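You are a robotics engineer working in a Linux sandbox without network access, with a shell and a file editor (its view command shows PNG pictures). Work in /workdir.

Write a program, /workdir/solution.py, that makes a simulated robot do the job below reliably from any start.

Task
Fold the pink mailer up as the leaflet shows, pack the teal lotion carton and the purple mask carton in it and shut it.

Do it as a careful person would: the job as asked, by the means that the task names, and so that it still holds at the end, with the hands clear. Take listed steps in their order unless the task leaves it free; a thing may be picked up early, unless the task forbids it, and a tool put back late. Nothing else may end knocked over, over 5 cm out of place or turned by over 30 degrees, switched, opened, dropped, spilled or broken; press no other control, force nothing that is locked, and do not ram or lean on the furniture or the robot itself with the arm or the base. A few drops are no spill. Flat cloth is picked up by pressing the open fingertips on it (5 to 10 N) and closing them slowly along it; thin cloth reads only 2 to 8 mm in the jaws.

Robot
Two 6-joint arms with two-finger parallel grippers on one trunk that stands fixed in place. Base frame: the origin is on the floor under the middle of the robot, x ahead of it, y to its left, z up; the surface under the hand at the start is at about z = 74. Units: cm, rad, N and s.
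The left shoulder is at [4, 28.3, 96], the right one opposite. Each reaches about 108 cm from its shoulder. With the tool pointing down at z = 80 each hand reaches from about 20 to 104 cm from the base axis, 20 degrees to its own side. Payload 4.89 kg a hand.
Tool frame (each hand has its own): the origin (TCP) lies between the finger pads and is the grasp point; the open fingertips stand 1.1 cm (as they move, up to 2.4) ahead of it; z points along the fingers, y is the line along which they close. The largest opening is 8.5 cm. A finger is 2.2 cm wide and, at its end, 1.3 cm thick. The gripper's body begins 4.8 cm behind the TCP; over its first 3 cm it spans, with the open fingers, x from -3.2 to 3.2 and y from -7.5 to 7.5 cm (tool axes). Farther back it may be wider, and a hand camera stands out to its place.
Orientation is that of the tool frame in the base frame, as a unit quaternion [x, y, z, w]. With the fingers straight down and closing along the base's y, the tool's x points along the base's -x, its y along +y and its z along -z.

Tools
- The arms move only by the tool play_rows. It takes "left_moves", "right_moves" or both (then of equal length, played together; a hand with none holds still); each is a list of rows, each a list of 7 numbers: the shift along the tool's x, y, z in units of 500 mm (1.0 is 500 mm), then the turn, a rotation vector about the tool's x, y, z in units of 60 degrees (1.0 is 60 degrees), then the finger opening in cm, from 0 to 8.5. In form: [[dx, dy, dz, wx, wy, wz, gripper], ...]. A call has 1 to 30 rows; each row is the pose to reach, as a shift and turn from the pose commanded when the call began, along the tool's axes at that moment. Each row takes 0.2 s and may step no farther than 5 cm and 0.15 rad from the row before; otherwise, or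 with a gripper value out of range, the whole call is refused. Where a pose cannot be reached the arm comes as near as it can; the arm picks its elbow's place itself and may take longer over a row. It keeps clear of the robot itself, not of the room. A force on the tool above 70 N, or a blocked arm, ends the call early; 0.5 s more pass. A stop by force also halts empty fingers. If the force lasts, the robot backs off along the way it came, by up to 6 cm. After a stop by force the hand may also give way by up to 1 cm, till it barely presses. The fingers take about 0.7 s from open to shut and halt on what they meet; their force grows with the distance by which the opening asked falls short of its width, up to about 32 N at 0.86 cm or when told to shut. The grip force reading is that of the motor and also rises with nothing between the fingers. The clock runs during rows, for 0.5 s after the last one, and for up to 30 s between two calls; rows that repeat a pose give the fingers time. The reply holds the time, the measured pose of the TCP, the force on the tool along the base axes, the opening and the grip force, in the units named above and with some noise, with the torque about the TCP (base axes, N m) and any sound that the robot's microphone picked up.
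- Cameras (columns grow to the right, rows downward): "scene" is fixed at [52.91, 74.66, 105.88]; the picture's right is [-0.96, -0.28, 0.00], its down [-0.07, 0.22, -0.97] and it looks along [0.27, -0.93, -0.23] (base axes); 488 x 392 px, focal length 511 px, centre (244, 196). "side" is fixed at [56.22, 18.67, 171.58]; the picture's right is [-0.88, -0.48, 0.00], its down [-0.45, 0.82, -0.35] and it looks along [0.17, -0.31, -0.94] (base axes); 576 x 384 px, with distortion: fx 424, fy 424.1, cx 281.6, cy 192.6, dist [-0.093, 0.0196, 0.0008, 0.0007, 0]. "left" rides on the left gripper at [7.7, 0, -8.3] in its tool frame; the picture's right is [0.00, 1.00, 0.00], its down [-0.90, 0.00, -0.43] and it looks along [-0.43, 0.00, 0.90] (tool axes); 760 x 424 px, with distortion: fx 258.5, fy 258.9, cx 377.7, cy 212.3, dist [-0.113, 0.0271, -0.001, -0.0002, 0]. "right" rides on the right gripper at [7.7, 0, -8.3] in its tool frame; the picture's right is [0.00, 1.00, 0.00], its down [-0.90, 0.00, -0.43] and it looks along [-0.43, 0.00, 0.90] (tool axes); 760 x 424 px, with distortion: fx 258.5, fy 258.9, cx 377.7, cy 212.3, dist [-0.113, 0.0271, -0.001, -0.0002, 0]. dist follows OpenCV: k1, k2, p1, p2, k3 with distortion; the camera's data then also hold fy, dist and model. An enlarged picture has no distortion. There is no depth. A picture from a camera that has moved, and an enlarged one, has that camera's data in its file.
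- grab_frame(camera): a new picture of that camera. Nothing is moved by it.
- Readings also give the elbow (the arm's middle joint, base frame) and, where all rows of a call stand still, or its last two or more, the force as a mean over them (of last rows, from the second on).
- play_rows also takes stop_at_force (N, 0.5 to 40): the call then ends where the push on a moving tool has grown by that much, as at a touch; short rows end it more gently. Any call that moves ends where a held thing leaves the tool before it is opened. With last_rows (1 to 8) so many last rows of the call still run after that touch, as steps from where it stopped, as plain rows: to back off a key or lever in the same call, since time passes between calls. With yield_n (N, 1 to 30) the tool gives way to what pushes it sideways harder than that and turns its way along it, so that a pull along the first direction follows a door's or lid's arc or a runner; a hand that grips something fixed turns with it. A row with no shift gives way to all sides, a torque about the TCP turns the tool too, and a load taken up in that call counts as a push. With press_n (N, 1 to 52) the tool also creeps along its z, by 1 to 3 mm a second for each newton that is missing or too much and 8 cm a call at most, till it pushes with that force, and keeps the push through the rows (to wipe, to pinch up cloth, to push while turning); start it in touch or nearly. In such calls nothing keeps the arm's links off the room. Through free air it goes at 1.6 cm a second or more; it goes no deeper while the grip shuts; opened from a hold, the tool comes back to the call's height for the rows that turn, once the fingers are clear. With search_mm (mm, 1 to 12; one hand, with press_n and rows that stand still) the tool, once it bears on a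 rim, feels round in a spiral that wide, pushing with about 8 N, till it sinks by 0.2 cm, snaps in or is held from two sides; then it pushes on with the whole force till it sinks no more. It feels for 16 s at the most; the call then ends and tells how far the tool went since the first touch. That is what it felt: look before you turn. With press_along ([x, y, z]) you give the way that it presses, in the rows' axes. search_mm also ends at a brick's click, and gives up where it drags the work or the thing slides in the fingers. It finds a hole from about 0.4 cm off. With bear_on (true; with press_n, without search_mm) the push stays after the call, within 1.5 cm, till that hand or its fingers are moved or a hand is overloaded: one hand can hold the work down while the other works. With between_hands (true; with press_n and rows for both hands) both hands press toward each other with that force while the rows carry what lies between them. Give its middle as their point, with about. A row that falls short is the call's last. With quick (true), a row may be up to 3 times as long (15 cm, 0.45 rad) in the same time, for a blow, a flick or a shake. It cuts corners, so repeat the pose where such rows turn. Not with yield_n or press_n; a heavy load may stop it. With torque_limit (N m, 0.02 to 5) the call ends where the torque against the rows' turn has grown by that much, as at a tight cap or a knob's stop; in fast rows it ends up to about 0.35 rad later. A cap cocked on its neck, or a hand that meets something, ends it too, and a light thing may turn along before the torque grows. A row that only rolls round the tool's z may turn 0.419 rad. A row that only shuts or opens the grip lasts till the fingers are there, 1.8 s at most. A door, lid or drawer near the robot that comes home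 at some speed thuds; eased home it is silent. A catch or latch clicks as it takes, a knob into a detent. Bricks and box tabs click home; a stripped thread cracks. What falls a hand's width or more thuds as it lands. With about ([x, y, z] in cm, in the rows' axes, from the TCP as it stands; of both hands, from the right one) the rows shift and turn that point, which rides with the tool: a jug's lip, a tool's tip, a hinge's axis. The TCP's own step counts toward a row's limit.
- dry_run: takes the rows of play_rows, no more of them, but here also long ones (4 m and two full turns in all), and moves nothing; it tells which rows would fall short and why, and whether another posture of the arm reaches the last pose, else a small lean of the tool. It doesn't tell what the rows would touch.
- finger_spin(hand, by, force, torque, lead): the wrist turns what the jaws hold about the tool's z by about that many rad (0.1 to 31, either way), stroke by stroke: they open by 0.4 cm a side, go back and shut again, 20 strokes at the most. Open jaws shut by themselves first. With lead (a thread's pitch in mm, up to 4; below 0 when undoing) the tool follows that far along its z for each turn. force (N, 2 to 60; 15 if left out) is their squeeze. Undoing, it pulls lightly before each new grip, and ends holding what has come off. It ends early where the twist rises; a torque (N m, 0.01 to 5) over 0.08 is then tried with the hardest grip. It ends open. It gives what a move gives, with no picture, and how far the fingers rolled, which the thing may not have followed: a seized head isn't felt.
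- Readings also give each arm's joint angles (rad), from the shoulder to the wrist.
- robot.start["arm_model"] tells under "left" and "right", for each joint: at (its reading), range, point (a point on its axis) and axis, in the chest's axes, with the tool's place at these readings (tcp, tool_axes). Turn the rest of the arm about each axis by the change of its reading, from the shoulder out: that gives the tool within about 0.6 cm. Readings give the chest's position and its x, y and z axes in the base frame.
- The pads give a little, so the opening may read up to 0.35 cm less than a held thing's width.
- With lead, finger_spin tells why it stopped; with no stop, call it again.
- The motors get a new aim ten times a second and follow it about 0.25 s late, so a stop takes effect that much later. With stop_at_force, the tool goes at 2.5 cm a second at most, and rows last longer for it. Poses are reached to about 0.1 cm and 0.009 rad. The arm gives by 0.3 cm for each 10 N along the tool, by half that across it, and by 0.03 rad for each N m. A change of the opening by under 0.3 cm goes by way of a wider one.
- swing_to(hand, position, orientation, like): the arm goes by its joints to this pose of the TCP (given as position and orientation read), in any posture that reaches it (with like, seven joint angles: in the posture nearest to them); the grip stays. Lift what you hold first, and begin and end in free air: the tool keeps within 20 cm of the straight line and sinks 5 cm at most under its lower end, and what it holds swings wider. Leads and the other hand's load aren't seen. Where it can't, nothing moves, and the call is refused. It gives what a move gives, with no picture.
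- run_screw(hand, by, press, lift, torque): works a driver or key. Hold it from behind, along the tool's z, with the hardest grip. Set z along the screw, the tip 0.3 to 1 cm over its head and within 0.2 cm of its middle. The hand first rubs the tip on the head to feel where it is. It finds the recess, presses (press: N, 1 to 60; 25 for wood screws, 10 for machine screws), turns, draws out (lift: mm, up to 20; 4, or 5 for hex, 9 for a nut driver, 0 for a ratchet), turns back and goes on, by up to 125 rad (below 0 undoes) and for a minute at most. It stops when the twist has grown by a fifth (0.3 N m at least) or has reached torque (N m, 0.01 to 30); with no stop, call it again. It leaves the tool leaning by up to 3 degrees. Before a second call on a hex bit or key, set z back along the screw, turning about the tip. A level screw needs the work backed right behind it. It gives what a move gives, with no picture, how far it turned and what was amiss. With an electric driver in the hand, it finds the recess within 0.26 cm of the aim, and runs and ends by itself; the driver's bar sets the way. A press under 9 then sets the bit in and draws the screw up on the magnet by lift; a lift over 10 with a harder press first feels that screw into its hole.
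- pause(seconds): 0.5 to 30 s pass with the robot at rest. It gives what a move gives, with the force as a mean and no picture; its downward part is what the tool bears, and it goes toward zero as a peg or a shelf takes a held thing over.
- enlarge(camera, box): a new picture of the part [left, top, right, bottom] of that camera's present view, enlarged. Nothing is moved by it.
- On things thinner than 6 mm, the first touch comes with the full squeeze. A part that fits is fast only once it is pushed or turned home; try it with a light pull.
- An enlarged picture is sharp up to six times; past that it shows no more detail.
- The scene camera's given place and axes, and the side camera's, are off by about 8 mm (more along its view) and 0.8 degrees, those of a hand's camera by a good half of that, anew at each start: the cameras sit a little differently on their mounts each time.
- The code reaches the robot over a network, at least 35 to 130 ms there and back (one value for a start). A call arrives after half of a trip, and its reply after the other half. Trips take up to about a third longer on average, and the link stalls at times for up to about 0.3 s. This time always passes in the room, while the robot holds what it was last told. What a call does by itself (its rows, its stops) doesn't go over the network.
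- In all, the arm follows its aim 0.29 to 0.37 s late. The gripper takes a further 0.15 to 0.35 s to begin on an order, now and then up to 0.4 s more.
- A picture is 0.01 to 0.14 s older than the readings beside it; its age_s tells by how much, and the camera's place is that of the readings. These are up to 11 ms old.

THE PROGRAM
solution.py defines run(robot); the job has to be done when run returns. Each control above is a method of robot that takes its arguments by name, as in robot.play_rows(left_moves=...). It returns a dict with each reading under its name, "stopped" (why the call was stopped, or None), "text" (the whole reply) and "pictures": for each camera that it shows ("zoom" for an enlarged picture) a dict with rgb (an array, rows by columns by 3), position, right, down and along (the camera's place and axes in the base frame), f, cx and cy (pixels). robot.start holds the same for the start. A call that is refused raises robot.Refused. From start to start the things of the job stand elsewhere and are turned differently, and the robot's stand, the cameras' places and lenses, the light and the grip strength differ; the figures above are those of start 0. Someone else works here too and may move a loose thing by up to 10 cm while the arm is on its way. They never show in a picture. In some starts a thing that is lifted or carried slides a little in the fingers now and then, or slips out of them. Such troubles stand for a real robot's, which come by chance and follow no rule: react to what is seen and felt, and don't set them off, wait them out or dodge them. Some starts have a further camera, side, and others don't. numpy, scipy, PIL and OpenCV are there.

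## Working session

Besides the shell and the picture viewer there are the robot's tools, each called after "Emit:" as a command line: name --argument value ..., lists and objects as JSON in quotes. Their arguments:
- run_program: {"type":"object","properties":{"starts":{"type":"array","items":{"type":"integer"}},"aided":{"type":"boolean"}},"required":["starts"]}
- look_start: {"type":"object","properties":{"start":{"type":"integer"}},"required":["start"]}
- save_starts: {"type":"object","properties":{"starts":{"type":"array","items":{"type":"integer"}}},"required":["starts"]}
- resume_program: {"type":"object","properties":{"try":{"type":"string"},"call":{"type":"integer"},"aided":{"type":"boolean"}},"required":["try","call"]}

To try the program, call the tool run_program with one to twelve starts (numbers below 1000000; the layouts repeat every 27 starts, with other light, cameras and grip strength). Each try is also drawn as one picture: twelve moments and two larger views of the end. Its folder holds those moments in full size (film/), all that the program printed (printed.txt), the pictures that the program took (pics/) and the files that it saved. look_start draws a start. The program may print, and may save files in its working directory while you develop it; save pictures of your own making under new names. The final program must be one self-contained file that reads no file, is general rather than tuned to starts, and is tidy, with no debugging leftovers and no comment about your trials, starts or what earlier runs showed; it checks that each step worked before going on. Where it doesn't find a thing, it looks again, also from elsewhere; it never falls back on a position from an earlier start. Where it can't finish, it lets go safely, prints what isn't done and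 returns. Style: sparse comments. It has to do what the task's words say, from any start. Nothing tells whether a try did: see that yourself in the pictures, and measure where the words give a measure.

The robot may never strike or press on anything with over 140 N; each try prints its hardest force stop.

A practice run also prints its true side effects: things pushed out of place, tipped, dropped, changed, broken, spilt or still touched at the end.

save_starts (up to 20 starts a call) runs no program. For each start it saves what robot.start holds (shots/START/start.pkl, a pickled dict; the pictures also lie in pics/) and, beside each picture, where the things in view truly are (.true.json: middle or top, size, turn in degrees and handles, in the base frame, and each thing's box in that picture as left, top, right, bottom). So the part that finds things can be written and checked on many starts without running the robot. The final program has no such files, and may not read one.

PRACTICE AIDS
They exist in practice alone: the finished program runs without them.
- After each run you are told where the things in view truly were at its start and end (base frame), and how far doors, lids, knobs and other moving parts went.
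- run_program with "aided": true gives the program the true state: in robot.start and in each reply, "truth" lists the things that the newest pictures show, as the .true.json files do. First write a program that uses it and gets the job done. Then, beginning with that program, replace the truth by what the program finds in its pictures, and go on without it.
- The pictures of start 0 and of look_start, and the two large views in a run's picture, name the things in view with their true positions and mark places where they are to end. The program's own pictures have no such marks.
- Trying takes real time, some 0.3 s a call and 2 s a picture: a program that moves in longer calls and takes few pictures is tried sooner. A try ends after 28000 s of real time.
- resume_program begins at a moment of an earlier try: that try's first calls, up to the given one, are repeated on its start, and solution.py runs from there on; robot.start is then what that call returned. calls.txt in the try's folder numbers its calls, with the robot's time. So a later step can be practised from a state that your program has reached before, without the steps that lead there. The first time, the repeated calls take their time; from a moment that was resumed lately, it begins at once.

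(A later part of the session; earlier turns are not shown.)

Emit:
run_program --starts '[0,4,6,13,14,17,18,22,23]' --aided true

```text
start 0: the program crashed; ended at 902 s after 310 calls; force stops 0; side effects: none; picture: runs/054_start0/film.png
truly, at the start (base frame, cm): pink mailer middle [77.7, -6.1, 74.3], turned -59.0 degrees; teal lotion carton middle [76.9, 20.4, 74.9], turned -165.0 degrees; pink mailer inside top [78.0, -5.9, 74.4], turned -59.0 degrees; purple mask carton middle [69.4, -35.1, 74.9], turned -21.0 degrees; pink mailer left inner wall middle [68.1, 9.8, 74.1], turned to 0.0 degrees (shut 90.0, open 0.0); pink mailer left wall top middle [69.8, 6.9, 74.1], turned to 0.1 degrees (shut 90.0, open 0.0); pink mailer right front ear middle [76.4, -19.5, 74.4], turned to -0.0 degrees (shut 90.0, open 0.0); pink mailer left outer wall middle [71.5, 4.0, 74.1], turned to 0.7 degrees (shut 90.0, open 0.0); pink mailer front wall middle [70.7, -10.4, 74.3], turned to 0.0 degrees (shut 90.0, open 0.0); pink mailer left front ear middle [65.2, -1.1, 74.2], turned to 0.9 degrees (shut 90.0, open 0.0); pink mailer left back ear middle [79.0, 7.2, 74.2], turned to 0.9 degrees (shut 90.0, open 0.0); teal colour bowl middle [70.3, -53.0, 76.6], turned 20.0 degrees; pink mailer right outer wall middle [83.9, -16.3, 74.4], turned to -0.6 degrees (shut 90.0, open 0.0); pink mailer right wall top middle [85.6, -19.2, 74.4], turned to -0.2 degrees (shut 90.0, open 0.0); pink mailer right inner wall middle [87.3, -22.0, 74.4], turned to -0.1 degrees (shut 90.0, open 0.0); clamp bar middle [78.0, 44.8, 75.4], turned 0.0 degrees
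truly, at the end (base frame, cm): pink mailer middle [78.9, -2.3, 74.1], turned -89.0 degrees; teal lotion carton middle [79.5, 27.9, 74.9], turned -180.0 degrees; pink mailer inside top [79.3, -2.3, 74.3], turned -89.0 degrees; purple mask carton middle [69.4, -35.1, 74.9], turned -21.0 degrees; pink mailer right front ear middle [71.2, -13.2, 74.2], turned to 0.2 degrees (shut 90.0, open 0.0); pink mailer left front ear middle [70.6, 8.2, 74.2], turned to 1.0 degrees (shut 90.0, open 0.0); pink mailer left inner wall middle [78.5, 16.3, 74.2], turned to 0.1 degrees (shut 90.0, open 0.0); pink mailer right inner wall middle [79.4, -20.9, 74.2], turned to 0.2 degrees (shut 90.0, open 0.0); pink mailer right wall top middle [79.3, -17.6, 74.2], turned to -0.2 degrees (shut 90.0, open 0.0); pink mailer left wall top middle [78.5, 13.0, 74.2], turned to -0.1 degrees (shut 90.0, open 0.0); pink mailer right outer wall middle [79.2, -14.2, 74.2], turned to 0.1 degrees (shut 90.0, open 0.0); pink mailer left outer wall middle [78.6, 9.6, 74.2], turned to 0.0 degrees (shut 90.0, open 0.0); pink mailer front wall middle [70.8, -2.5, 74.2], turned to 0.7 degrees (shut 90.0, open 0.0)
truly, parts that move: pink mailer left inner wall turns from 90 (shut) to 0 (open) degrees: 0 at the start, 0 to 0.6 on the way, 0.1 at the end; pink mailer left wall top turns from 90 (shut) to 0 (open) degrees: 0.1 at the start, -0.6 to 0.9 on the way, -0.1 at the end; pink mailer right front ear turns from 90 (shut) to 0 (open) degrees: -0 at the start, -0.7 to 5.3 on the way, 0.2 at the end; pink mailer left outer wall turns from 90 (shut) to 0 (open) degrees: 0.7 at the start, -0.2 to 0.9 on the way, 0 at the end; pink mailer front wall turns from 90 (shut) to 0 (open) degrees: 0 at the start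, -0.1 to 1.9 on the way, 0.7 at the end; pink mailer left front ear turns from 90 (shut) to 0 (open) degrees: 0.9 at the start, 0.3 to 4.1 on the way, 1 at the end; pink mailer left back ear turns from 90 (shut) to 0 (open) degrees: 0.9 at the start, 0.4 to 1.1 on the way, 0.4 at the end; pink mailer right outer wall turns from 90 (shut) to 0 (open) degrees: -0.6 at the start, -3.3 to 5.8 on the way, 0.1 at the end
move the teal lotion carton aside: the teal lotion carton has moved
free the blank from the leaflet: something lies on the blank
fold the back wall up: could not free the blank from the leaflet
Traceback (most recent call last):
  File "solution.py", line 1507, in run
    _run(_Spy(robot))
    ~~~~^^^^^^^^^^^^^
  File "solution.py", line 1428, in run
    step()
    ~~~~^^
  File "solution.py", line 1411, in <lambda>
    yield f'fold the {wall} wall up', lambda: self.raise_wall(wall)
                                              ~~~~~~~~~~~~~~~^^^^^^
  File "solution.py", line 1175, in raise_wall
    self.persist(f'fold the {wall} wall up', fold, upright)
    ~~~~~~~~~~~~^^^^^^^^^^^^^^^^^^^^^^^^^^^^^^^^^^^^^^^^^^^
  File "solution.py", line 731, in persist
    step()
    ~~~~^^
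  File "solution.py", line 1167, in fold
    self.bring_to_edge()
    ~~~~~~~~~~~~~~~~~~^^
  File "solution.py", line 1065, in bring_to_edge
    self.free_blank()
    ~~~~~~~~~~~~~~~^^
  File "solution.py", line 997, in free_blank
    self.persist('free the blank from the leaflet', self.pull_free, lambda: look() and not self.catch(), 8)
    ~~~~~~~~~~~~^^^^^^^^^^^^^^^^^^^^^^^^^^^^^^^^^^^^^^^^^^^^^^^^^^^^^^^^^^^^^^^^^^^^^^^^^^^^^^^^^^^^^^^^^^^
  File "solution.py", line 731, in persist
    step()
    ~~~~^^
  File "solution.py", line 953, in pull_free
    self.draw_out(side)
    ~~~~~~~~~~~~~^^^^^^
  File "solution.py", line 919, in draw_out
    self.clear_way(cv2.dilate(both.astype(np.uint8), np.ones((1, 1 + 2 * int(abs(self.draw_needed(side))))), anchor=(0, 0)) > 0)
                                                                         ~~~^^^^^^^^^^^^^^^^^^^^^^^^^^^^^
OverflowError: cannot convert float infinity to integer

start 4: the program crashed; ended at 868 s after 331 calls; force stops 2, the hardest at 70 N; side effects: care box left inner is still touched; care leaflet is still touched; picture: runs/054_start4/film.png
truly, at the start (base frame, cm): pink mailer middle [73.4, -2.7, 74.2], turned -25.0 degrees; teal lotion carton middle [73.1, 35.2, 74.9], turned -97.0 degrees; pink mailer inside top [73.6, -2.4, 74.4], turned -25.0 degrees; purple mask carton middle [79.9, -31.2, 74.9], turned 82.0 degrees; pink mailer left lid wing middle [71.4, 16.2, 74.3], turned to -0.0 degrees (shut 90.0, open 0.0); pink mailer left back ear middle [67.2, 9.2, 74.3], turned to -0.0 degrees (shut 90.0, open 0.0); pink mailer left inner wall middle [56.7, 5.2, 74.3], turned to 0.0 degrees (shut 90.0, open 0.0); pink mailer left wall top middle [59.6, 3.8, 74.2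], turned to 0.1 degrees (shut 90.0, open 0.0); pink mailer left outer wall middle [62.7, 2.4, 74.2], turned to 0.1 degrees (shut 90.0, open 0.0); pink mailer lid middle [80.4, 12.0, 74.3], turned to -0.5 degrees (shut 90.0, open 0.0); pink mailer back wall middle [77.0, 4.7, 74.3], turned to -1.1 degrees (shut 90.0, open 0.0); pink mailer front wall middle [69.9, -10.1, 74.2], turned to 1.1 degrees (shut 90.0, open 0.0); pink mailer tuck flap middle [83.7, 18.9, 74.2], turned to 0.0 degrees (shut 90.0, open 0.0); pink mailer left front ear middle [60.3, -5.4, 74.2], turned to 0.2 degrees (shut 90.0, open 0.0); clamp bar middle [73.0, 44.8, 75.4], turned 0.0 degrees; pink mailer right front ear middle [79.7, -14.6, 74.2], turned to 0.2 degrees (shut 90.0, open 0.0)
truly, at the end (base frame, cm): pink mailer middle [70.1, -10.5, 74.3], turned 10.0 degrees; teal lotion carton middle [73.1, 35.2, 74.9], turned -97.0 degrees; pink mailer inside top [70.0, -10.1, 74.4], turned 10.0 degrees; purple mask carton middle [79.9, -31.2, 74.9], turned 82.0 degrees; pink mailer right wall top middle [85.1, -7.8, 74.6], turned to 13.5 degrees (shut 90.0, open 0.0); pink mailer left inner wall middle [51.8, -13.9, 74.3], turned to 0.8 degrees (shut 90.0, open 0.0); pink mailer right inner wall middle [88.1, -7.2, 75.9], turned to 7.8 degrees (shut 90.0, open 0.0); pink mailer right outer wall middle [81.8, -8.4, 74.4], turned to 2.3 degrees (shut 90.0, open 0.0); pink mailer left wall top middle [55.1, -13.3, 74.2], turned to -0.2 degrees (shut 90.0, open 0.0); pink mailer left outer wall middle [58.4, -12.7, 74.2], turned to 0.3 degrees (shut 90.0, open 0.0); pink mailer right front ear middle [82.1, -16.5, 74.3], turned to 0.1 degrees (shut 90.0, open 0.0); pink mailer left back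 ear middle [58.1, -4.6, 74.2], turned to 0.3 degrees (shut 90.0, open 0.0); pink mailer right back ear middle [79.2, -0.7, 74.3], turned to 0.2 degrees (shut 90.0, open 0.0); mailer leaflet middle [95.9, -11.6, 87.5], turned -80.0 degrees; pink mailer left front ear middle [61.0, -20.4, 74.3], turned to 0.1 degrees (shut 90.0, open 0.0); pink mailer left lid wing middle [57.4, 3.6, 74.2], turned to 0.3 degrees (shut 90.0, open 0.0)
truly, parts that move: pink mailer left lid wing turns from 90 (shut) to 0 (open) degrees: -0 at the start, -0 to 0.5 on the way, 0.3 at the end; pink mailer left back ear turns from 90 (shut) to 0 (open) degrees: -0 at the start, -0 to 0.5 on the way, 0.3 at the end; pink mailer left inner wall turns from 90 (shut) to 0 (open) degrees: 0 at the start, -0.8 to 1.7 on the way, 0.8 at the end; pink mailer left wall top turns from 90 (shut) to 0 (open) degrees: 0.1 at the start, -0.9 to 0.7 on the way, -0.2 at the end; pink mailer left outer wall turns from 90 (shut) to 0 (open) degrees: 0.1 at the start, -0.2 to 0.5 on the way, 0.3 at the end; pink mailer lid turns from 90 (shut) to 0 (open) degrees: -0.5 at the start, -0.6 to 0.1 on the way, 0.1 at the end; pink mailer back wall turns from 90 (shut) to 0 (open) degrees: -1.1 at the start, -1.7 to 0.9 on the way, -0.1 at the end; pink mailer front wall turns from 90 (shut) to 0 (open) degrees: 1.1 at the start, -0.4 to 1.2 on the way, 1.1 at the end
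free the blank from the leaflet: a move was stopped: stopped in row 17 (right hand): the force on the tool passed its limit at 70 N (the readings are from after the stop); the commanded pose is now the measured one
free the blank from the leaflet: a move was stopped: stopped in row 7 (right hand): the force on the tool passed its limit at 70 N (the readings are from after the stop); the commanded pose is now the measured one
fold the back wall up: could not free the blank from the leaflet
call limit

start 6: the program crashed; ended at 466 s after 331 calls; force stops 0; side effects: none; picture: runs/054_start6/film.png
truly, at the start (base frame, cm): pink mailer middle [69.4, -6.4, 74.2], turned -95.0 degrees; teal lotion carton middle [64.9, 23.5, 74.9], turned 62.0 degrees; pink mailer inside top [69.8, -6.4, 74.4], turned -95.0 degrees; purple mask carton middle [83.8, -29.3, 74.9], turned 132.0 degrees; clamp bar middle [73.0, 39.8, 75.4], turned 0.0 degrees; pink mailer left inner wall middle [71.0, 12.1, 74.3], turned to -0.2 degrees (shut 90.0, open 0.0); clamp bar middle [73.0, 44.0, 75.4], turned 0.0 degrees; bar rest middle [73.0, 44.0, 74.5], turned 0.0 degrees; pink mailer left wall top middle [70.7, 8.8, 74.3], turned to -0.2 degrees (shut 90.0, open 0.0); clamp bar middle [73.0, 48.2, 75.4], turned 0.0 degrees; pink mailer left outer wall middle [70.5, 5.5, 74.3], turned to -0.4 degrees (shut 90.0, open 0.0); pink mailer left front ear middle [62.3, 5.0, 74.3], turned to -0.1 degrees (shut 90.0, open 0.0); pink mailer left back ear middle [78.4, 3.6, 74.3], turned to -0.0 degrees (shut 90.0, open 0.0); pink mailer right front ear middle [60.5, -16.4, 74.2], turned to 1.0 degrees (shut 90.0, open 0.0); pink mailer right wall top middle [68.1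, -21.6, 74.1], turned to 0.1 degrees (shut 90.0, open 0.0); pink mailer right inner wall middle [67.8, -24.9, 74.1], turned to 0.1 degrees (shut 90.0, open 0.0)
truly, at the end (base frame, cm): pink mailer middle [61.8, 2.1, 74.2], turned -107.0 degrees; teal lotion carton middle [65.1, 26.0, 75.1], turned -1.0 degrees; pink mailer inside top [62.2, 2.0, 74.3], turned -107.0 degrees; purple mask carton middle [83.8, -29.3, 74.9], turned 132.0 degrees; pink mailer left inner wall middle [67.4, 19.8, 74.2], turned to 0.0 degrees (shut 90.0, open 0.0); pink mailer left wall top middle [66.4, 16.7, 74.2], turned to -0.1 degrees (shut 90.0, open 0.0); pink mailer left outer wall middle [65.4, 13.4, 74.2], turned to 0.0 degrees (shut 90.0, open 0.0); pink mailer left front ear middle [57.4, 14.8, 74.2], turned to 0.0 degrees (shut 90.0, open 0.0); clamp bar middle [73.0, 39.8, 75.4], turned 0.0 degrees; pink mailer left back ear middle [72.8, 9.9, 74.2], turned to 0.0 degrees (shut 90.0, open 0.0); clamp bar middle [73.0, 44.0, 75.4], turned 0.0 degrees; bar rest middle [73.0, 44.0, 74.5], turned 0.0 degrees; clamp bar middle [73.0, 48.2, 75.4], turned 0.0 degrees; pink mailer front wall middle [54.1, 4.5, 74.2], turned to 0.2 degrees (shut 90.0, open 0.0); pink mailer left lid wing middle [80.3, 6.7, 74.2], turned to 0.0 degrees (shut 90.0, open 0.0); pink mailer back wall middle [69.7, -0.4, 74.2], turned to -0.2 degrees (shut 90.0, open 0.0)
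truly, parts that move: pink mailer left inner wall turns from 90 (shut) to 0 (open) degrees: -0.2 at the start, -0.2 to 1 on the way, 0 at the end; pink mailer left wall top turns from 90 (shut) to 0 (open) degrees: -0.2 at the start, -0.2 to 0.8 on the way, -0.1 at the end; pink mailer left outer wall turns from 90 (shut) to 0 (open) degrees: -0.4 at the start, -2.4 to 0.1 on the way, 0 at the end; pink mailer left front ear turns from 90 (shut) to 0 (open) degrees: -0.1 at the start, -0.8 to -0 on the way, 0 at the end; pink mailer left back ear turns from 90 (shut) to 0 (open) degrees: -0 at the start, -0.1 to -0 on the way, 0 at the end; pink mailer right front ear turns from 90 (shut) to 0 (open) degrees: 1 at the start, 0.8 to 5.4 on the way, 1 at the end; pink mailer right wall top turns from 90 (shut) to 0 (open) degrees: 0.1 at the start, -0.1 to 1.2 on the way, 0 at the end; pink mailer right inner wall turns from 90 (shut) to 0 (open) degrees: 0.1 at the start, -0.1 to 1.1 on the way, 0 at the end
slide the blank to the edge: could not move the teal lotion carton aside
slide the blank to the edge: could not move the teal lotion carton aside
slide the blank to the edge: could not move the teal lotion carton aside
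call limit

start 13: the program crashed; ended at 1486 s after 331 calls; force stops 0; side effects: none; picture: runs/054_start13/film.png
truly, at the start (base frame, cm): pink mailer middle [77.7, 0.1, 74.2], turned -127.0 degrees; teal lotion carton middle [69.3, 29.1, 74.9], turned -63.0 degrees; pink mailer inside top [78.0, -0.1, 74.4], turned -127.0 degrees; purple mask carton middle [77.3, -27.7, 74.9], turned -30.0 degrees; pink mailer left front ear middle [77.7, 13.6, 74.2], turned to -0.0 degrees (shut 90.0, open 0.0); clamp bar middle [73.0, 54.8, 75.4], turned 0.0 degrees; teal colour bowl middle [65.3, -43.0, 76.6], turned 20.0 degrees; tint tray middle [67.5, -69.0, 76.6], turned -90.0 degrees; pink mailer front wall middle [71.1, 5.1, 74.2], turned to 0.1 degrees (shut 90.0, open 0.0); clamp bar middle [73.0, 59.0, 75.4], turned 0.0 degrees; bar rest middle [73.0, 59.0, 74.5], turned 0.0 degrees; pink mailer left wall top middle [86.9, 12.3, 74.2], turned to 0.2 degrees (shut 90.0, open 0.0); pink mailer left inner wall middle [88.9, 14.9, 74.2], turned to 0.4 degrees (shut 90.0, open 0.0); pink mailer left outer wall middle [84.8, 9.6, 74.2], turned to -0.7 degrees (shut 90.0, open 0.0)
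truly, at the end (base frame, cm): pink mailer middle [65.3, -4.2, 74.2], turned -126.0 degrees; teal lotion carton middle [69.3, 29.1, 74.9], turned -63.0 degrees; pink mailer inside top [65.6, -4.4, 74.3], turned -126.0 degrees; purple mask carton middle [77.6, -29.9, 74.9], turned 0.0 degrees; pink mailer right inner wall middle [54.4, -19.3, 74.2], turned to -0.0 degrees (shut 90.0, open 0.0); pink mailer right wall top middle [56.4, -16.6, 74.2], turned to 0.8 degrees (shut 90.0, open 0.0); pink mailer right outer wall middle [58.3, -13.9, 74.1], turned to 0.1 degrees (shut 90.0, open 0.0); pink mailer right back ear middle [65.6, -17.6, 74.2], turned to 0.2 degrees (shut 90.0, open 0.0); pink mailer right front ear middle [52.5, -8.2, 74.2], turned to 0.2 degrees (shut 90.0, open 0.0); pink mailer right lid wing middle [72.7, -21.7, 74.3], turned to 0.1 degrees (shut 90.0, open 0.0); teal colour bowl middle [65.3, -43.0, 76.6], turned 20.0 degrees; pink mailer left front ear middle [65.0, 9.2, 74.2], turned to 0.0 degrees (shut 90.0, open 0.0); pink mailer back wall middle [71.9, -9.0, 74.2], turned to 0.1 degrees (shut 90.0, open 0.0); pink mailer front wall middle [58.6, 0.6, 74.2], turned to 0.9 degrees (shut 90.0, open 0.0); pink mailer lid middle [78.5, -13.7, 74.3], turned to 1.1 degrees (shut 90.0, open 0.0); pink mailer left inner wall middle [76.1, 10.9, 74.2], turned to 0.1 degrees (shut 90.0, open 0.0)
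truly, parts that move: pink mailer left front ear turns from 90 (shut) to 0 (open) degrees: -0 at the start, -0 to 0.3 on the way, 0 at the end; pink mailer front wall turns from 90 (shut) to 0 (open) degrees: 0.1 at the start, -1.7 to 4.1 on the way, 0.9 at the end; pink mailer left wall top turns from 90 (shut) to 0 (open) degrees: 0.2 at the start, -0.1 to 1 on the way, 1 at the end; pink mailer left inner wall turns from 90 (shut) to 0 (open) degrees: 0.4 at the start, 0 to 0.4 on the way, 0.1 at the end; pink mailer left outer wall turns from 90 (shut) to 0 (open) degrees: -0.7 at the start, -1.1 to 0.2 on the way, -0.3 at the end; pink mailer right inner wall turns from 90 (shut) to 0 (open) degrees: 0.1 at the start, 0 to 0.2 on the way, -0 at the end; pink mailer right wall top turns from 90 (shut) to 0 (open) degrees: 0.2 at the start, 0 to 0.8 on the way, 0.8 at the end; pink mailer right outer wall turns from 90 (shut) to 0 (open) degrees: -0.2 at the start, -0.8 to 0.4 on the way, 0.1 at the end
fold the back wall up: could not free the blank from the leaflet
call limit

start 14: the program crashed; ended at 516 s after 331 calls; force stops 0; side effects: care leaflet is still touched; picture: runs/054_start14/film.png
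truly, at the start (base frame, cm): pink mailer middle [81.1, 16.7, 74.2], turned 160.0 degrees; teal lotion carton middle [88.4, 36.0, 74.9], turned -43.0 degrees; pink mailer inside top [80.9, 16.3, 74.3], turned 160.0 degrees; purple mask carton middle [98.8, -16.2, 74.9], turned -4.0 degrees; pink mailer right inner wall middle [63.6, 23.1, 74.2], turned to -0.0 degrees (shut 90.0, open 0.0); pink mailer right wall top middle [66.7, 22.0, 74.2], turned to -0.0 degrees (shut 90.0, open 0.0); pink mailer right front ear middle [73.8, 27.9, 74.2], turned to -0.0 degrees (shut 90.0, open 0.0); pink mailer right outer wall middle [69.9, 20.8, 74.2], turned to -0.0 degrees (shut 90.0, open 0.0); pink mailer right back ear middle [68.2, 12.8, 74.2], turned to 0.1 degrees (shut 90.0, open 0.0); pink mailer front wall middle [83.9, 24.3, 74.2], turned to -0.2 degrees (shut 90.0, open 0.0); clamp bar middle [83.0, 59.8, 75.4], turned 0.0 degrees; pink mailer right lid wing middle [66.1, 4.9, 74.2], turned to 0.1 degrees (shut 90.0, open 0.0)
truly, at the end (base frame, cm): pink mailer middle [85.6, 6.4, 74.2], turned 168.0 degrees; teal lotion carton middle [88.4, 36.0, 74.9], turned -43.0 degrees; pink mailer inside top [85.6, 6.0, 74.3], turned 168.0 degrees; purple mask carton middle [99.5, -16.6, 74.9], turned -7.0 degrees; pink mailer left lid wing middle [91.8, -11.6, 74.2], turned to 0.1 degrees (shut 90.0, open 0.0); pink mailer left back ear middle [94.4, -3.8, 74.3], turned to 0.5 degrees (shut 90.0, open 0.0); pink mailer lid middle [82.1, -9.5, 74.2], turned to 0.1 degrees (shut 90.0, open 0.0); pink mailer tuck flap middle [80.5, -16.9, 74.2], turned to 0.7 degrees (shut 90.0, open 0.0); pink mailer left inner wall middle [103.8, 2.4, 74.5], turned to 0.5 degrees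 (shut 90.0, open 0.0); pink mailer left wall top middle [100.6, 3.1, 74.4], turned to 1.6 degrees (shut 90.0, open 0.0); pink mailer left outer wall middle [97.3, 3.8, 74.3], turned to 0.8 degrees (shut 90.0, open 0.0); pink mailer back wall middle [83.9, -1.6, 74.2], turned to -0.1 degrees (shut 90.0, open 0.0); pink colour bowl middle [92.3, -39.0, 76.6], turned -20.0 degrees; mailer leaflet middle [111.4, 6.5, 87.3], turned -102.0 degrees; pink mailer right lid wing middle [72.4, -7.3, 74.2], turned to 0.9 degrees (shut 90.0, open 0.0); pink mailer left front ear middle [97.9, 12.0, 74.3], turned to 0.8 degrees (shut 90.0, open 0.0)
truly, parts that move: pink mailer right inner wall turns from 90 (shut) to 0 (open) degrees: -0 at the start, -1.1 to 1.8 on the way, 0.1 at the end; pink mailer right wall top turns from 90 (shut) to 0 (open) degrees: -0 at the start, -0.7 to 1.2 on the way, 0 at the end; pink mailer right front ear turns from 90 (shut) to 0 (open) degrees: -0 at the start, -1 to 1.9 on the way, -0.2 at the end; pink mailer right outer wall turns from 90 (shut) to 0 (open) degrees: -0 at the start, -3 to 1 on the way, -0 at the end; pink mailer right back ear turns from 90 (shut) to 0 (open) degrees: 0.1 at the start, 0.1 to 1.2 on the way, 1 at the end; pink mailer front wall turns from 90 (shut) to 0 (open) degrees: -0.2 at the start, -1.4 to 0.2 on the way, -0.3 at the end; pink mailer right lid wing turns from 90 (shut) to 0 (open) degrees: 0.1 at the start, -10.9 to 1.3 on the way, 0.9 at the end; pink mailer tuck flap turns from 90 (shut) to 0 (open) degrees: 0 at the start, -1.1 to 4.5 on the way, 0.7 at the end
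free the blank from the leaflet: the right hand met something unexpected
move the purple mask carton aside: the right hand met something unexpected
move the purple mask carton aside: the right hand met something unexpected
move the purple mask carton aside: the right hand met something unexpected
move the purple mask carton aside: the right hand met something unexpected
free the blank from the leaflet: could not move the purple mask carton aside
move the purple mask carton aside: the right hand met something unexpected
call limit

start 17: the program crashed; ended at 434 s after 331 calls; force stops 0; side effects: none; picture: runs/054_start17/film.png
truly, at the start (base frame, cm): pink mailer middle [79.0, 14.4, 74.3], turned -81.0 degrees; teal lotion carton middle [70.0, 39.8, 74.9], turned -93.0 degrees; pink mailer inside top [79.4, 14.5, 74.4], turned -81.0 degrees; purple mask carton middle [67.3, -12.7, 74.9], turned -46.0 degrees; pink mailer left inner wall middle [76.1, 32.8, 74.3], turned to -0.0 degrees (shut 90.0, open 0.0); pink mailer left front ear middle [69.4, 23.8, 74.2], turned to -0.0 degrees (shut 90.0, open 0.0); pink mailer left wall top middle [76.6, 29.5, 74.3], turned to -0.1 degrees (shut 90.0, open 0.0); clamp bar middle [78.0, 59.8, 75.4], turned 0.0 degrees; pink mailer right front ear middle [72.6, 2.5, 74.2], turned to 0.1 degrees (shut 90.0, open 0.0); pink mailer left outer wall middle [77.1, 26.2, 74.3], turned to -0.4 degrees (shut 90.0, open 0.0); clamp bar middle [78.0, 64.0, 75.4], turned 0.0 degrees; bar rest middle [78.0, 64.0, 74.5], turned 0.0 degrees; clamp bar middle [78.0, 68.2, 75.4], turned 0.0 degrees; pink mailer front wall middle [70.9, 13.1, 74.2], turned to 0.0 degrees (shut 90.0, open 0.0); pink mailer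 right inner wall middle [81.8, -4.0, 74.2], turned to -0.0 degrees (shut 90.0, open 0.0); pink mailer right wall top middle [81.3, -0.7, 74.2], turned to -0.0 degrees (shut 90.0, open 0.0)
truly, at the end (base frame, cm): pink mailer middle [78.9, 14.7, 74.3], turned -82.0 degrees; teal lotion carton middle [75.9, 42.1, 74.9], turned -180.0 degrees; pink mailer inside top [79.3, 14.7, 74.4], turned -82.0 degrees; purple mask carton middle [73.9, -20.1, 74.9], turned 0.0 degrees; pink mailer right inner wall middle [81.6, -3.7, 74.2], turned to -0.0 degrees (shut 90.0, open 0.0); teal colour bowl middle [70.3, -38.0, 76.6], turned 20.0 degrees; pink mailer right wall top middle [81.1, -0.5, 74.2], turned to -0.0 degrees (shut 90.0, open 0.0); pink colour bowl middle [87.3, -39.0, 76.6], turned -20.0 degrees; pink mailer right front ear middle [72.5, 2.9, 74.2], turned to 0.2 degrees (shut 90.0, open 0.0); pink mailer right outer wall middle [80.6, 2.9, 74.2], turned to 0.0 degrees (shut 90.0, open 0.0); pink mailer left front ear middle [69.4, 24.2, 74.3], turned to -0.0 degrees (shut 90.0, open 0.0); pink mailer right back ear middle [88.5, 5.2, 74.3], turned to -0.0 degrees (shut 90.0, open 0.0); pink mailer left inner wall middle [76.3, 33.1, 74.3], turned to -0.1 degrees (shut 90.0, open 0.0); pink mailer left wall top middle [76.8, 29.8, 74.3], turned to -0.1 degrees (shut 90.0, open 0.0); pink mailer left outer wall middle [77.2, 26.5, 74.3], turned to -0.4 degrees (shut 90.0, open 0.0); pink mailer front wall middle [70.9, 13.5, 74.2], turned to 0.1 degrees (shut 90.0, open 0.0)
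truly, parts that move: pink mailer left inner wall turns from 90 (shut) to 0 (open) degrees: -0 at the start, -0.1 to -0 on the way, -0.1 at the end; pink mailer left front ear turns from 90 (shut) to 0 (open) degrees: -0 at the start, -0 to -0 on the way, -0 at the end; pink mailer left wall top turns from 90 (shut) to 0 (open) degrees: -0.1 at the start, -0.1 to -0.1 on the way, -0.1 at the end; pink mailer right front ear turns from 90 (shut) to 0 (open) degrees: 0.1 at the start, 0.1 to 0.2 on the way, 0.2 at the end; pink mailer left outer wall turns from 90 (shut) to 0 (open) degrees: -0.4 at the start, -0.4 to -0.4 on the way, -0.4 at the end; pink mailer front wall turns from 90 (shut) to 0 (open) degrees: 0 at the start, 0 to 0.1 on the way, 0.1 at the end; pink mailer right inner wall turns from 90 (shut) to 0 (open) degrees: -0 at the start, -0 to -0 on the way, -0 at the end; pink mailer right wall top turns from 90 (shut) to 0 (open) degrees: -0 at the start, -0 to -0 on the way, -0 at the end
free the blank from the leaflet: could not move the purple mask carton aside
move the purple mask carton aside: the purple mask carton is not in the fingers
free the blank from the leaflet: could not move the purple mask carton aside
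free the blank from the leaflet: could not move the purple mask carton aside
free the blank from the leaflet: could not move the purple mask carton aside
call limit

start 18: the program crashed; ended at 1626 s after 331 calls; force stops 0; side effects: care box left inner is still touched; care leaflet is still touched; picture: runs/054_start18/film.png
truly, at the start (base frame, cm): pink mailer middle [79.7, -14.8, 74.3], turned -17.0 degrees; teal lotion carton middle [72.8, 18.6, 74.9], turned -29.0 degrees; pink mailer inside top [79.8, -14.4, 74.4], turned -17.0 degrees; purple mask carton middle [70.1, -33.6, 74.9], turned -5.0 degrees; pink mailer left lid wing middle [75.0, 3.6, 74.5], turned to -0.0 degrees (shut 90.0, open 0.0); pink mailer left inner wall middle [61.9, -9.4, 74.3], turned to -0.0 degrees (shut 90.0, open 0.0); pink mailer left back ear middle [71.8, -4.0, 74.4], turned to -0.0 degrees (shut 90.0, open 0.0); pink mailer left wall top middle [65.1, -10.4, 74.3], turned to -0.0 degrees (shut 90.0, open 0.0); teal colour bowl middle [65.3, -48.0, 76.6], turned 20.0 degrees; pink mailer left front ear middle [67.1, -19.4, 74.2], turned to 0.0 degrees (shut 90.0, open 0.0); pink mailer left outer wall middle [68.3, -11.4, 74.3], turned to -0.0 degrees (shut 90.0, open 0.0); pink mailer front wall middle [77.3, -22.6, 74.2], turned to 0.6 degrees (shut 90.0, open 0.0); pink mailer lid middle [84.4, 0.7, 74.5], turned to -0.0 degrees (shut 90.0, open 0.0); pink mailer tuck flap middle [86.7, 8.0, 74.5], turned to -0.0 degrees (shut 90.0, open 0.0); pink mailer back wall middle [82.1, -7.0, 74.4], turned to -0.4 degrees (shut 90.0, open 0.0); pink colour bowl middle [82.3, -49.0, 76.6], turned -20.0 degrees
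truly, at the end (base frame, cm): pink mailer middle [70.3, -19.6, 74.2], turned 4.0 degrees; teal lotion carton middle [72.8, 18.6, 74.9], turned -29.0 degrees; pink mailer inside top [70.3, -19.2, 74.4], turned 4.0 degrees; purple mask carton middle [70.1, -33.6, 74.9], turned -5.0 degrees; pink mailer left inner wall middle [51.7, -20.9, 74.3], turned to 1.3 degrees (shut 90.0, open 0.0); pink mailer right wall top middle [85.5, -18.6, 74.5], turned to 14.8 degrees (shut 90.0, open 0.0); pink mailer right inner wall middle [88.5, -18.5, 75.8], turned to 8.6 degrees (shut 90.0, open 0.0); pink mailer left wall top middle [55.0, -20.6, 74.2], turned to -0.2 degrees (shut 90.0, open 0.0); pink mailer right outer wall middle [82.2, -18.9, 74.3], turned to 1.2 degrees (shut 90.0, open 0.0); pink mailer right back ear middle [80.5, -10.9, 74.4], turned to 0.1 degrees (shut 90.0, open 0.0); pink mailer left outer wall middle [58.4, -20.4, 74.2], turned to -0.0 degrees (shut 90.0, open 0.0); pink mailer left back ear middle [59.0, -12.3, 74.4], turned to 0.1 degrees (shut 90.0, open 0.0); pink mailer right front ear middle [81.5, -27.0, 74.2], turned to 0.3 degrees (shut 90.0, open 0.0); pink mailer left front ear middle [60.1, -28.4, 74.2], turned to 0.1 degrees (shut 90.0, open 0.0); pink mailer right lid wing middle [79.1, -2.8, 74.4], turned to 0.1 degrees (shut 90.0, open 0.0); pink mailer left lid wing middle [59.3, -4.1, 74.5], turned to 0.1 degrees (shut 90.0, open 0.0)
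truly, parts that move: pink mailer left lid wing turns from 90 (shut) to 0 (open) degrees: -0 at the start, -0.1 to 0.3 on the way, 0.1 at the end; pink mailer left inner wall turns from 90 (shut) to 0 (open) degrees: -0 at the start, -0 to 5 on the way, 1.3 at the end; pink mailer left back ear turns from 90 (shut) to 0 (open) degrees: -0 at the start, -0 to 0.3 on the way, 0.1 at the end; pink mailer left wall top turns from 90 (shut) to 0 (open) degrees: -0 at the start, -1.9 to 0.5 on the way, -0.2 at the end; pink mailer left front ear turns from 90 (shut) to 0 (open) degrees: 0 at the start, 0 to 0.8 on the way, 0.1 at the end; pink mailer left outer wall turns from 90 (shut) to 0 (open) degrees: -0 at the start, -1.8 to 0.1 on the way, -0 at the end; pink mailer front wall turns from 90 (shut) to 0 (open) degrees: 0.6 at the start, 0 to 1.2 on the way, 0.9 at the end; pink mailer lid turns from 90 (shut) to 0 (open) degrees: -0 at the start, -0.6 to 1.8 on the way, 0.2 at the end
call limit

start 22: the program crashed; ended at 232 s after 119 calls; force stops 0; side effects: none; picture: runs/054_start22/film.png
truly, at the start (base frame, cm): pink mailer middle [75.5, 1.2, 74.2], turned -69.0 degrees; teal lotion carton middle [72.1, 31.4, 74.9], turned 124.0 degrees; pink mailer inside top [75.9, 1.3, 74.4], turned -69.0 degrees; purple mask carton middle [84.4, -27.0, 74.9], turned 89.0 degrees; pink mailer left inner wall middle [69.0, 18.6, 74.1], turned to -0.0 degrees (shut 90.0, open 0.0); pink mailer right front ear middle [71.7, -11.7, 74.4], turned to -0.0 degrees (shut 90.0, open 0.0); pink mailer left wall top middle [70.1, 15.5, 74.1], turned to 0.0 degrees (shut 90.0, open 0.0); clamp bar middle [73.0, 44.8, 75.4], turned 0.0 degrees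; pink mailer left front ear middle [64.2, 8.4, 74.2], turned to 0.7 degrees (shut 90.0, open 0.0); pink mailer left outer wall middle [71.3, 12.3, 74.1], turned to 0.7 degrees (shut 90.0, open 0.0); clamp bar middle [73.0, 49.0, 75.4], turned 0.0 degrees; pink mailer front wall middle [67.9, -1.7, 74.2], turned to -0.0 degrees (shut 90.0, open 0.0); bar rest middle [73.0, 49.0, 74.5], turned 0.0 degrees; pink mailer right wall top middle [80.9, -13.2, 74.3], turned to -0.0 degrees (shut 90.0, open 0.0); pink mailer right inner wall middle [82.0, -16.2, 74.2], turned to -0.0 degrees (shut 90.0, open 0.0); pink mailer right outer wall middle [79.7, -10.0, 74.3], turned to -1.3 degrees (shut 90.0, open 0.0)
truly, at the end (base frame, cm): pink mailer middle [85.9, -10.7, 74.3], turned -59.0 degrees; teal lotion carton middle [72.1, 31.4, 74.9], turned 124.0 degrees; pink mailer inside top [86.2, -10.5, 74.4], turned -59.0 degrees; purple mask carton middle [77.2, -38.0, 74.9], turned -180.0 degrees; pink mailer front wall middle [78.8, -14.9, 74.3], turned to 0.3 degrees (shut 90.0, open 0.0); pink mailer left front ear middle [73.4, -5.6, 74.2], turned to 1.0 degrees (shut 90.0, open 0.0)
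truly, parts that move: pink mailer left inner wall turns from 90 (shut) to 0 (open) degrees: -0 at the start, -0 to 0.3 on the way, 0 at the end; pink mailer right front ear turns from 90 (shut) to 0 (open) degrees: -0 at the start, -0 to 0.9 on the way, 0.7 at the end; pink mailer left wall top turns from 90 (shut) to 0 (open) degrees: 0 at the start, -0.3 to 0.1 on the way, 0.1 at the end; pink mailer left front ear turns from 90 (shut) to 0 (open) degrees: 0.7 at the start, 0.7 to 1.3 on the way, 1 at the end; pink mailer left outer wall turns from 90 (shut) to 0 (open) degrees: 0.7 at the start, 0 to 0.8 on the way, 0.7 at the end; pink mailer front wall turns from 90 (shut) to 0 (open) degrees: -0 at the start, -0.1 to 0.3 on the way, 0.3 at the end; pink mailer right wall top turns from 90 (shut) to 0 (open) degrees: -0 at the start, -0.6 to 0.1 on the way, -0.2 at the end; pink mailer right inner wall turns from 90 (shut) to 0 (open) degrees: -0 at the start, -0.5 to 0.1 on the way, 0.1 at the end
Traceback (most recent call last):
  File "solution.py", line 1507, in run
    _run(_Spy(robot))
    ~~~~^^^^^^^^^^^^^
  File "solution.py", line 1428, in run
    step()
    ~~~~^^
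  File "solution.py", line 1411, in <lambda>
    yield f'fold the {wall} wall up', lambda: self.raise_wall(wall)
                                              ~~~~~~~~~~~~~~~^^^^^^
  File "solution.py", line 1175, in raise_wall
    self.persist(f'fold the {wall} wall up', fold, upright)
    ~~~~~~~~~~~~^^^^^^^^^^^^^^^^^^^^^^^^^^^^^^^^^^^^^^^^^^^
  File "solution.py", line 731, in persist
    step()
    ~~~~^^
  File "solution.py", line 1167, in fold
    self.bring_to_edge()
    ~~~~~~~~~~~~~~~~~~^^
  File "solution.py", line 1065, in bring_to_edge
    self.free_blank()
    ~~~~~~~~~~~~~~~^^
  File "solution.py", line 997, in free_blank
    self.persist('free the blank from the leaflet', self.pull_free, lambda: look() and not self.catch(), 8)
    ~~~~~~~~~~~~^^^^^^^^^^^^^^^^^^^^^^^^^^^^^^^^^^^^^^^^^^^^^^^^^^^^^^^^^^^^^^^^^^^^^^^^^^^^^^^^^^^^^^^^^^^
  File "solution.py", line 731, in persist
    step()
    ~~~~^^
  File "solution.py", line 953, in pull_free
    self.draw_out(side)
    ~~~~~~~~~~~~~^^^^^^
  File "solution.py", line 919, in draw_out
    self.clear_way(cv2.dilate(both.astype(np.uint8), np.ones((1, 1 + 2 * int(abs(self.draw_needed(side))))), anchor=(0, 0)) > 0)
                                                                         ~~~^^^^^^^^^^^^^^^^^^^^^^^^^^^^^
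OverflowError: cannot convert float infinity to integer

start 23: the program crashed; ended at 815 s after 331 calls; force stops 0; side effects: care leaflet is still touched; picture: runs/054_start23/film.png
truly, at the start (base frame, cm): pink mailer middle [80.5, 20.6, 74.3], turned -137.0 degrees; teal lotion carton middle [70.3, 46.1, 74.9], turned 68.0 degrees; pink mailer inside top [80.8, 20.3, 74.5], turned -137.0 degrees; purple mask carton middle [67.7, -4.5, 74.9], turned -128.0 degrees; clamp bar middle [73.0, 54.8, 75.4], turned 0.0 degrees; pink mailer right inner wall middle [66.8, 8.0, 74.2], turned to 0.1 degrees (shut 90.0, open 0.0); clamp bar middle [73.0, 59.0, 75.4], turned 0.0 degrees; bar rest middle [73.0, 59.0, 74.5], turned 0.0 degrees; pink mailer right wall top middle [69.2, 10.2, 74.2], turned to 0.1 degrees (shut 90.0, open 0.0); pink mailer front wall middle [75.0, 26.6, 74.3], turned to 0.0 degrees (shut 90.0, open 0.0); clamp bar middle [73.0, 63.2, 75.4], turned 0.0 degrees; pink mailer right front ear middle [67.1, 19.2, 74.2], turned to 1.1 degrees (shut 90.0, open 0.0); pink mailer right outer wall middle [71.7, 12.5, 74.2], turned to 1.0 degrees (shut 90.0, open 0.0); pink mailer left front ear middle [82.9, 33.8, 74.5], turned to -0.0 degrees (shut 90.0, open 0.0); pink mailer right back ear middle [78.0, 7.3, 74.2], turned to 1.2 degrees (shut 90.0, open 0.0); pink mailer right lid wing middle [84.2, 1.9, 74.2], turned to 0.7 degrees (shut 90.0, open 0.0)
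truly, at the end (base frame, cm): pink mailer middle [82.7, 32.0, 74.1], turned -148.0 degrees; teal lotion carton middle [75.2, 46.2, 74.9], turned 3.0 degrees; pink mailer inside top [83.0, 31.6, 74.3], turned -148.0 degrees; purple mask carton middle [76.7, -24.0, 74.9], turned 180.0 degrees; pink mailer left lid wing middle [99.8, 23.5, 74.4], turned to 2.9 degrees (shut 90.0, open 0.0); pink mailer lid middle [91.4, 18.2, 74.2], turned to 1.1 degrees (shut 90.0, open 0.0); pink mailer tuck flap middle [95.5, 11.8, 74.3], turned to -2.4 degrees (shut 90.0, open 0.0); pink mailer left back ear middle [96.1, 30.9, 74.2], turned to 1.2 degrees (shut 90.0, open 0.0); mailer leaflet middle [111.5, 15.7, 87.3], turned -79.0 degrees; pink mailer back wall middle [87.1, 25.0, 74.1], turned to 0.0 degrees (shut 90.0, open 0.0); pink mailer right lid wing middle [83.0, 12.9, 74.2], turned to -0.2 degrees (shut 90.0, open 0.0); pink mailer left outer wall middle [92.8, 38.3, 74.1], turned to -0.0 degrees (shut 90.0, open 0.0); pink mailer left wall top middle [95.7, 40.1, 74.1], turned to 0.1 degrees (shut 90.0, open 0.0); pink mailer left inner wall middle [98.5, 41.9, 74.2], turned to 0.1 degrees (shut 90.0, open 0.0); pink mailer right back ear middle [77.9, 19.4, 74.2], turned to 0.8 degrees (shut 90.0, open 0.0); pink mailer left front ear middle [87.5, 44.5, 74.2], turned to 0.7 degrees (shut 90.0, open 0.0)
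truly, parts that move: pink mailer right inner wall turns from 90 (shut) to 0 (open) degrees: 0.1 at the start, -0.1 to 6 on the way, 0.8 at the end; pink mailer right wall top turns from 90 (shut) to 0 (open) degrees: 0.1 at the start, -1.4 to 0.8 on the way, 0.6 at the end; pink mailer front wall turns from 90 (shut) to 0 (open) degrees: 0 at the start, -0.4 to 0.8 on the way, 0.8 at the end; pink mailer right front ear turns from 90 (shut) to 0 (open) degrees: 1.1 at the start, 0.8 to 1.5 on the way, 0.9 at the end; pink mailer right outer wall turns from 90 (shut) to 0 (open) degrees: 1 at the start, -2.1 to 1.5 on the way, 0.1 at the end; pink mailer left front ear turns from 90 (shut) to 0 (open) degrees: -0 at the start, -0 to 1.3 on the way, 0.7 at the end; pink mailer right back ear turns from 90 (shut) to 0 (open) degrees: 1.2 at the start, -0.4 to 1.6 on the way, 0.8 at the end; pink mailer right lid wing turns from 90 (shut) to 0 (open) degrees: 0.7 at the start, -1.3 to 0.9 on the way, -0.2 at the end
call limit
```

```bash
cd /workdir && K=7 ./wl.sh 054_start0 054_start4 | cut -c1-250 | head -75
```

```text
== 054_start0
   tour@2#1 slide@23#10 pull_free@38#16
t38 L[93 -1 -89] M[70 -5] ryaw 27 [-3.   3.8]
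   stand_by@42#18
t42 L[93 -0 -90] M[70 -5] ryaw 28 [-2.8  3.8]
   slide@48#21 pull_free@61#27
t61 L[91 -0 -87] M[69 2] ryaw -1 [-3.3  5.4]
   stand_by@65#29
t65 L[92 -0 -88] M[70 2] ryaw 1 [-2.8  5.3]
   pick@70#33
PRINT move the teal lotion carton aside: the teal lotion carton has moved
   retreat@72#35 stand_by@77#37
t77 L[95 -0 -87] M[74 1] ryaw 0 [-2.5  5.2]
   pick@82#41 park@91#48 stand_by@98#52
t98 L[82 -1 -85] M[60 -1] ryaw 0 [-2.6  5.2]
   slide@103#55 pull_free@116#61
t116 L[82 -4 -89] M[61 -5] ryaw -0 [0.8 5.3]
   pinch@124#66 !in row 1 (left hand): the held thing left the tool; the comm pull_free@202#120 let_go@204#121 pull_free@207#123 stand_by@211#124
   PULL 53 t126 80.3 0/-0 m60.6 | t137 83.6 -17/14 m61.6 | t150 86.1 -18/15 m62.4 | t162 87.2 -21/20 m63.2 | t174 87.8 -22/21 m63.7 | t186 88.4 -22/20 m64.1 | t199 90.8 -12/9 m65.9
t211 L[91 -2 -106] M[67 -4] ryaw 9 [5.9 4. ]
   slide@216#127 pull_free@230#133
t230 L[89 -2 -103] M[66 -3] ryaw 5 [5.5 4.7]
   stand_by@233#135
t233 L[88 -2 -104] M[66 -3] ryaw 5 [5.5 5.2]
   slide@238#138 pull_free@252#144
t252 L[87 -2 -102] M[65 -2] ryaw 2 [5.2 4.9]
   stand_by@256#146
t256 L[87 -2 -103] M[65 -2] ryaw 2 [5.2 5.3]
   slide@261#149 pull_free@275#155
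t275 L[88 -2 -99] M[65 -3] ryaw -1 [4.9 4.4]
   stand_by@278#157
t278 L[87 -3 -98] M[65 -3] ryaw -2 [3.8 4.5]
   slide@284#160 !in row 2 (right hand): the force on the tool changed by as m
PRINT free the blank from the leaflet: something lies on the blank
   retreat@290#163 stand_by@296#165
t296 L[90 -4 -95] M[67 -4] ryaw -3 [3.2 4. ]
   slide@301#168 pull_free@315#174
t315 L[85 -3 -99] M[62 -4] ryaw -1 [4.9 4.5]
   pinch@323#179 pull_free@716#227 !in row 3 (right hand): the held thing left the tool; the com let_go@720#229 pull_free@724#231 stand_by@727#232
   PULL 47 t324 82.2 2/-1 m61.9 | t334 83.2 20/-25 m62.7 | t435 83.2 20/-20 m62.9 | t480 83.4 21/-23 m63.0 | t558 83.6 20/-21 m63.1 | t614 83.6 22/-23 m63.2 | t715 83.6 20/-21 m63.3
t727 L[85 -5 -95] M[63 -4] ryaw -2 [1.9 4.5]
   put_leaflet_back@730#235 stand_by@744#238
t744 UNSEEN L[85 -5 -95] M[79 -4] ryaw 6 [-1.7 20.5]
   tour@746#241
t746 UNSEEN L[85 -5 -95] M[79 -4] ryaw 6 [-1.7 20.5]
   put_leaflet_back@750#244 stand_by@763#247
t763 UNSEEN L[85 -5 -95] M[79 -4] ryaw 6 [-1.7 20.7]
   tour@766#250
t766 UNSEEN L[85 -5 -95] M[79 -4] ryaw 6 [-1.7 20.7]
   put_leaflet_back@770#253 stand_by@783#256
t783 UNSEEN L[85 -5 -95] M[79 -4] ryaw 6 [-1.7 20.7]
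   tour@786#259
t786 UNSEEN L[85 -5 -95] M[79 -4] ryaw 6 [-1.7 20.7]
PRINT fold the back wall up: could not free the blank from the leaflet
   retreat@788#262 stand_by@792#264 slide@796#267 pull_free@813#273
t813 UNSEEN L[69 -5 -95] M[67 -4] ryaw 6 [-1.5 24.7]
   stand_by@817#275
t817 UNSEEN L[69 -5 -95] M[67 -4] ryaw 6 [-1.6 24.5]
   tour@820#278
t820 UNSEEN L[69 -5 -95] M[67 -4] ryaw 6 [-1.6 24.5]
   put_leaflet_back@823#281 stand_by@844#285
t844 UNSEEN L[69 -5 -95] M[79 -2] ryaw 6 [-3.4 36.5]
   tour@847#288
t847 UNSEEN L[69 -5 -95] M[79 -2] ryaw 6 [-3.4 36.5]
   put_leaflet_back@850#291 stand_by@873#295
t873 UNSEEN L[69 -5 -95] M[79 -2] ryaw 6 [-3.4 36.7]
   tour@875#298
t875 UNSEEN L[69 -5 -95] M[79 -2] ryaw 6 [-3.4 36.7]
   put_leaflet_back@879#301 stand_by@900#305
t900 UNSEEN L[69 -5 -95] M[79 -2] ryaw 6 [-3.4 36.7]
   tour@902#308
t902 UNSEEN L[69 -5 -95] M[79 -2] ryaw 6 [-3.4 36.7]
== 054_start4
   tour@2#1 slide@22#10 !in row 17 (right hand): the force on the tool passed its lim
PRINT free the blank from the leaflet: a move was stopped: stopped in row 17 (right hand): the force on the tool passed its limit at 70 N (the readings are from after the stop); the commanded pose is 
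```

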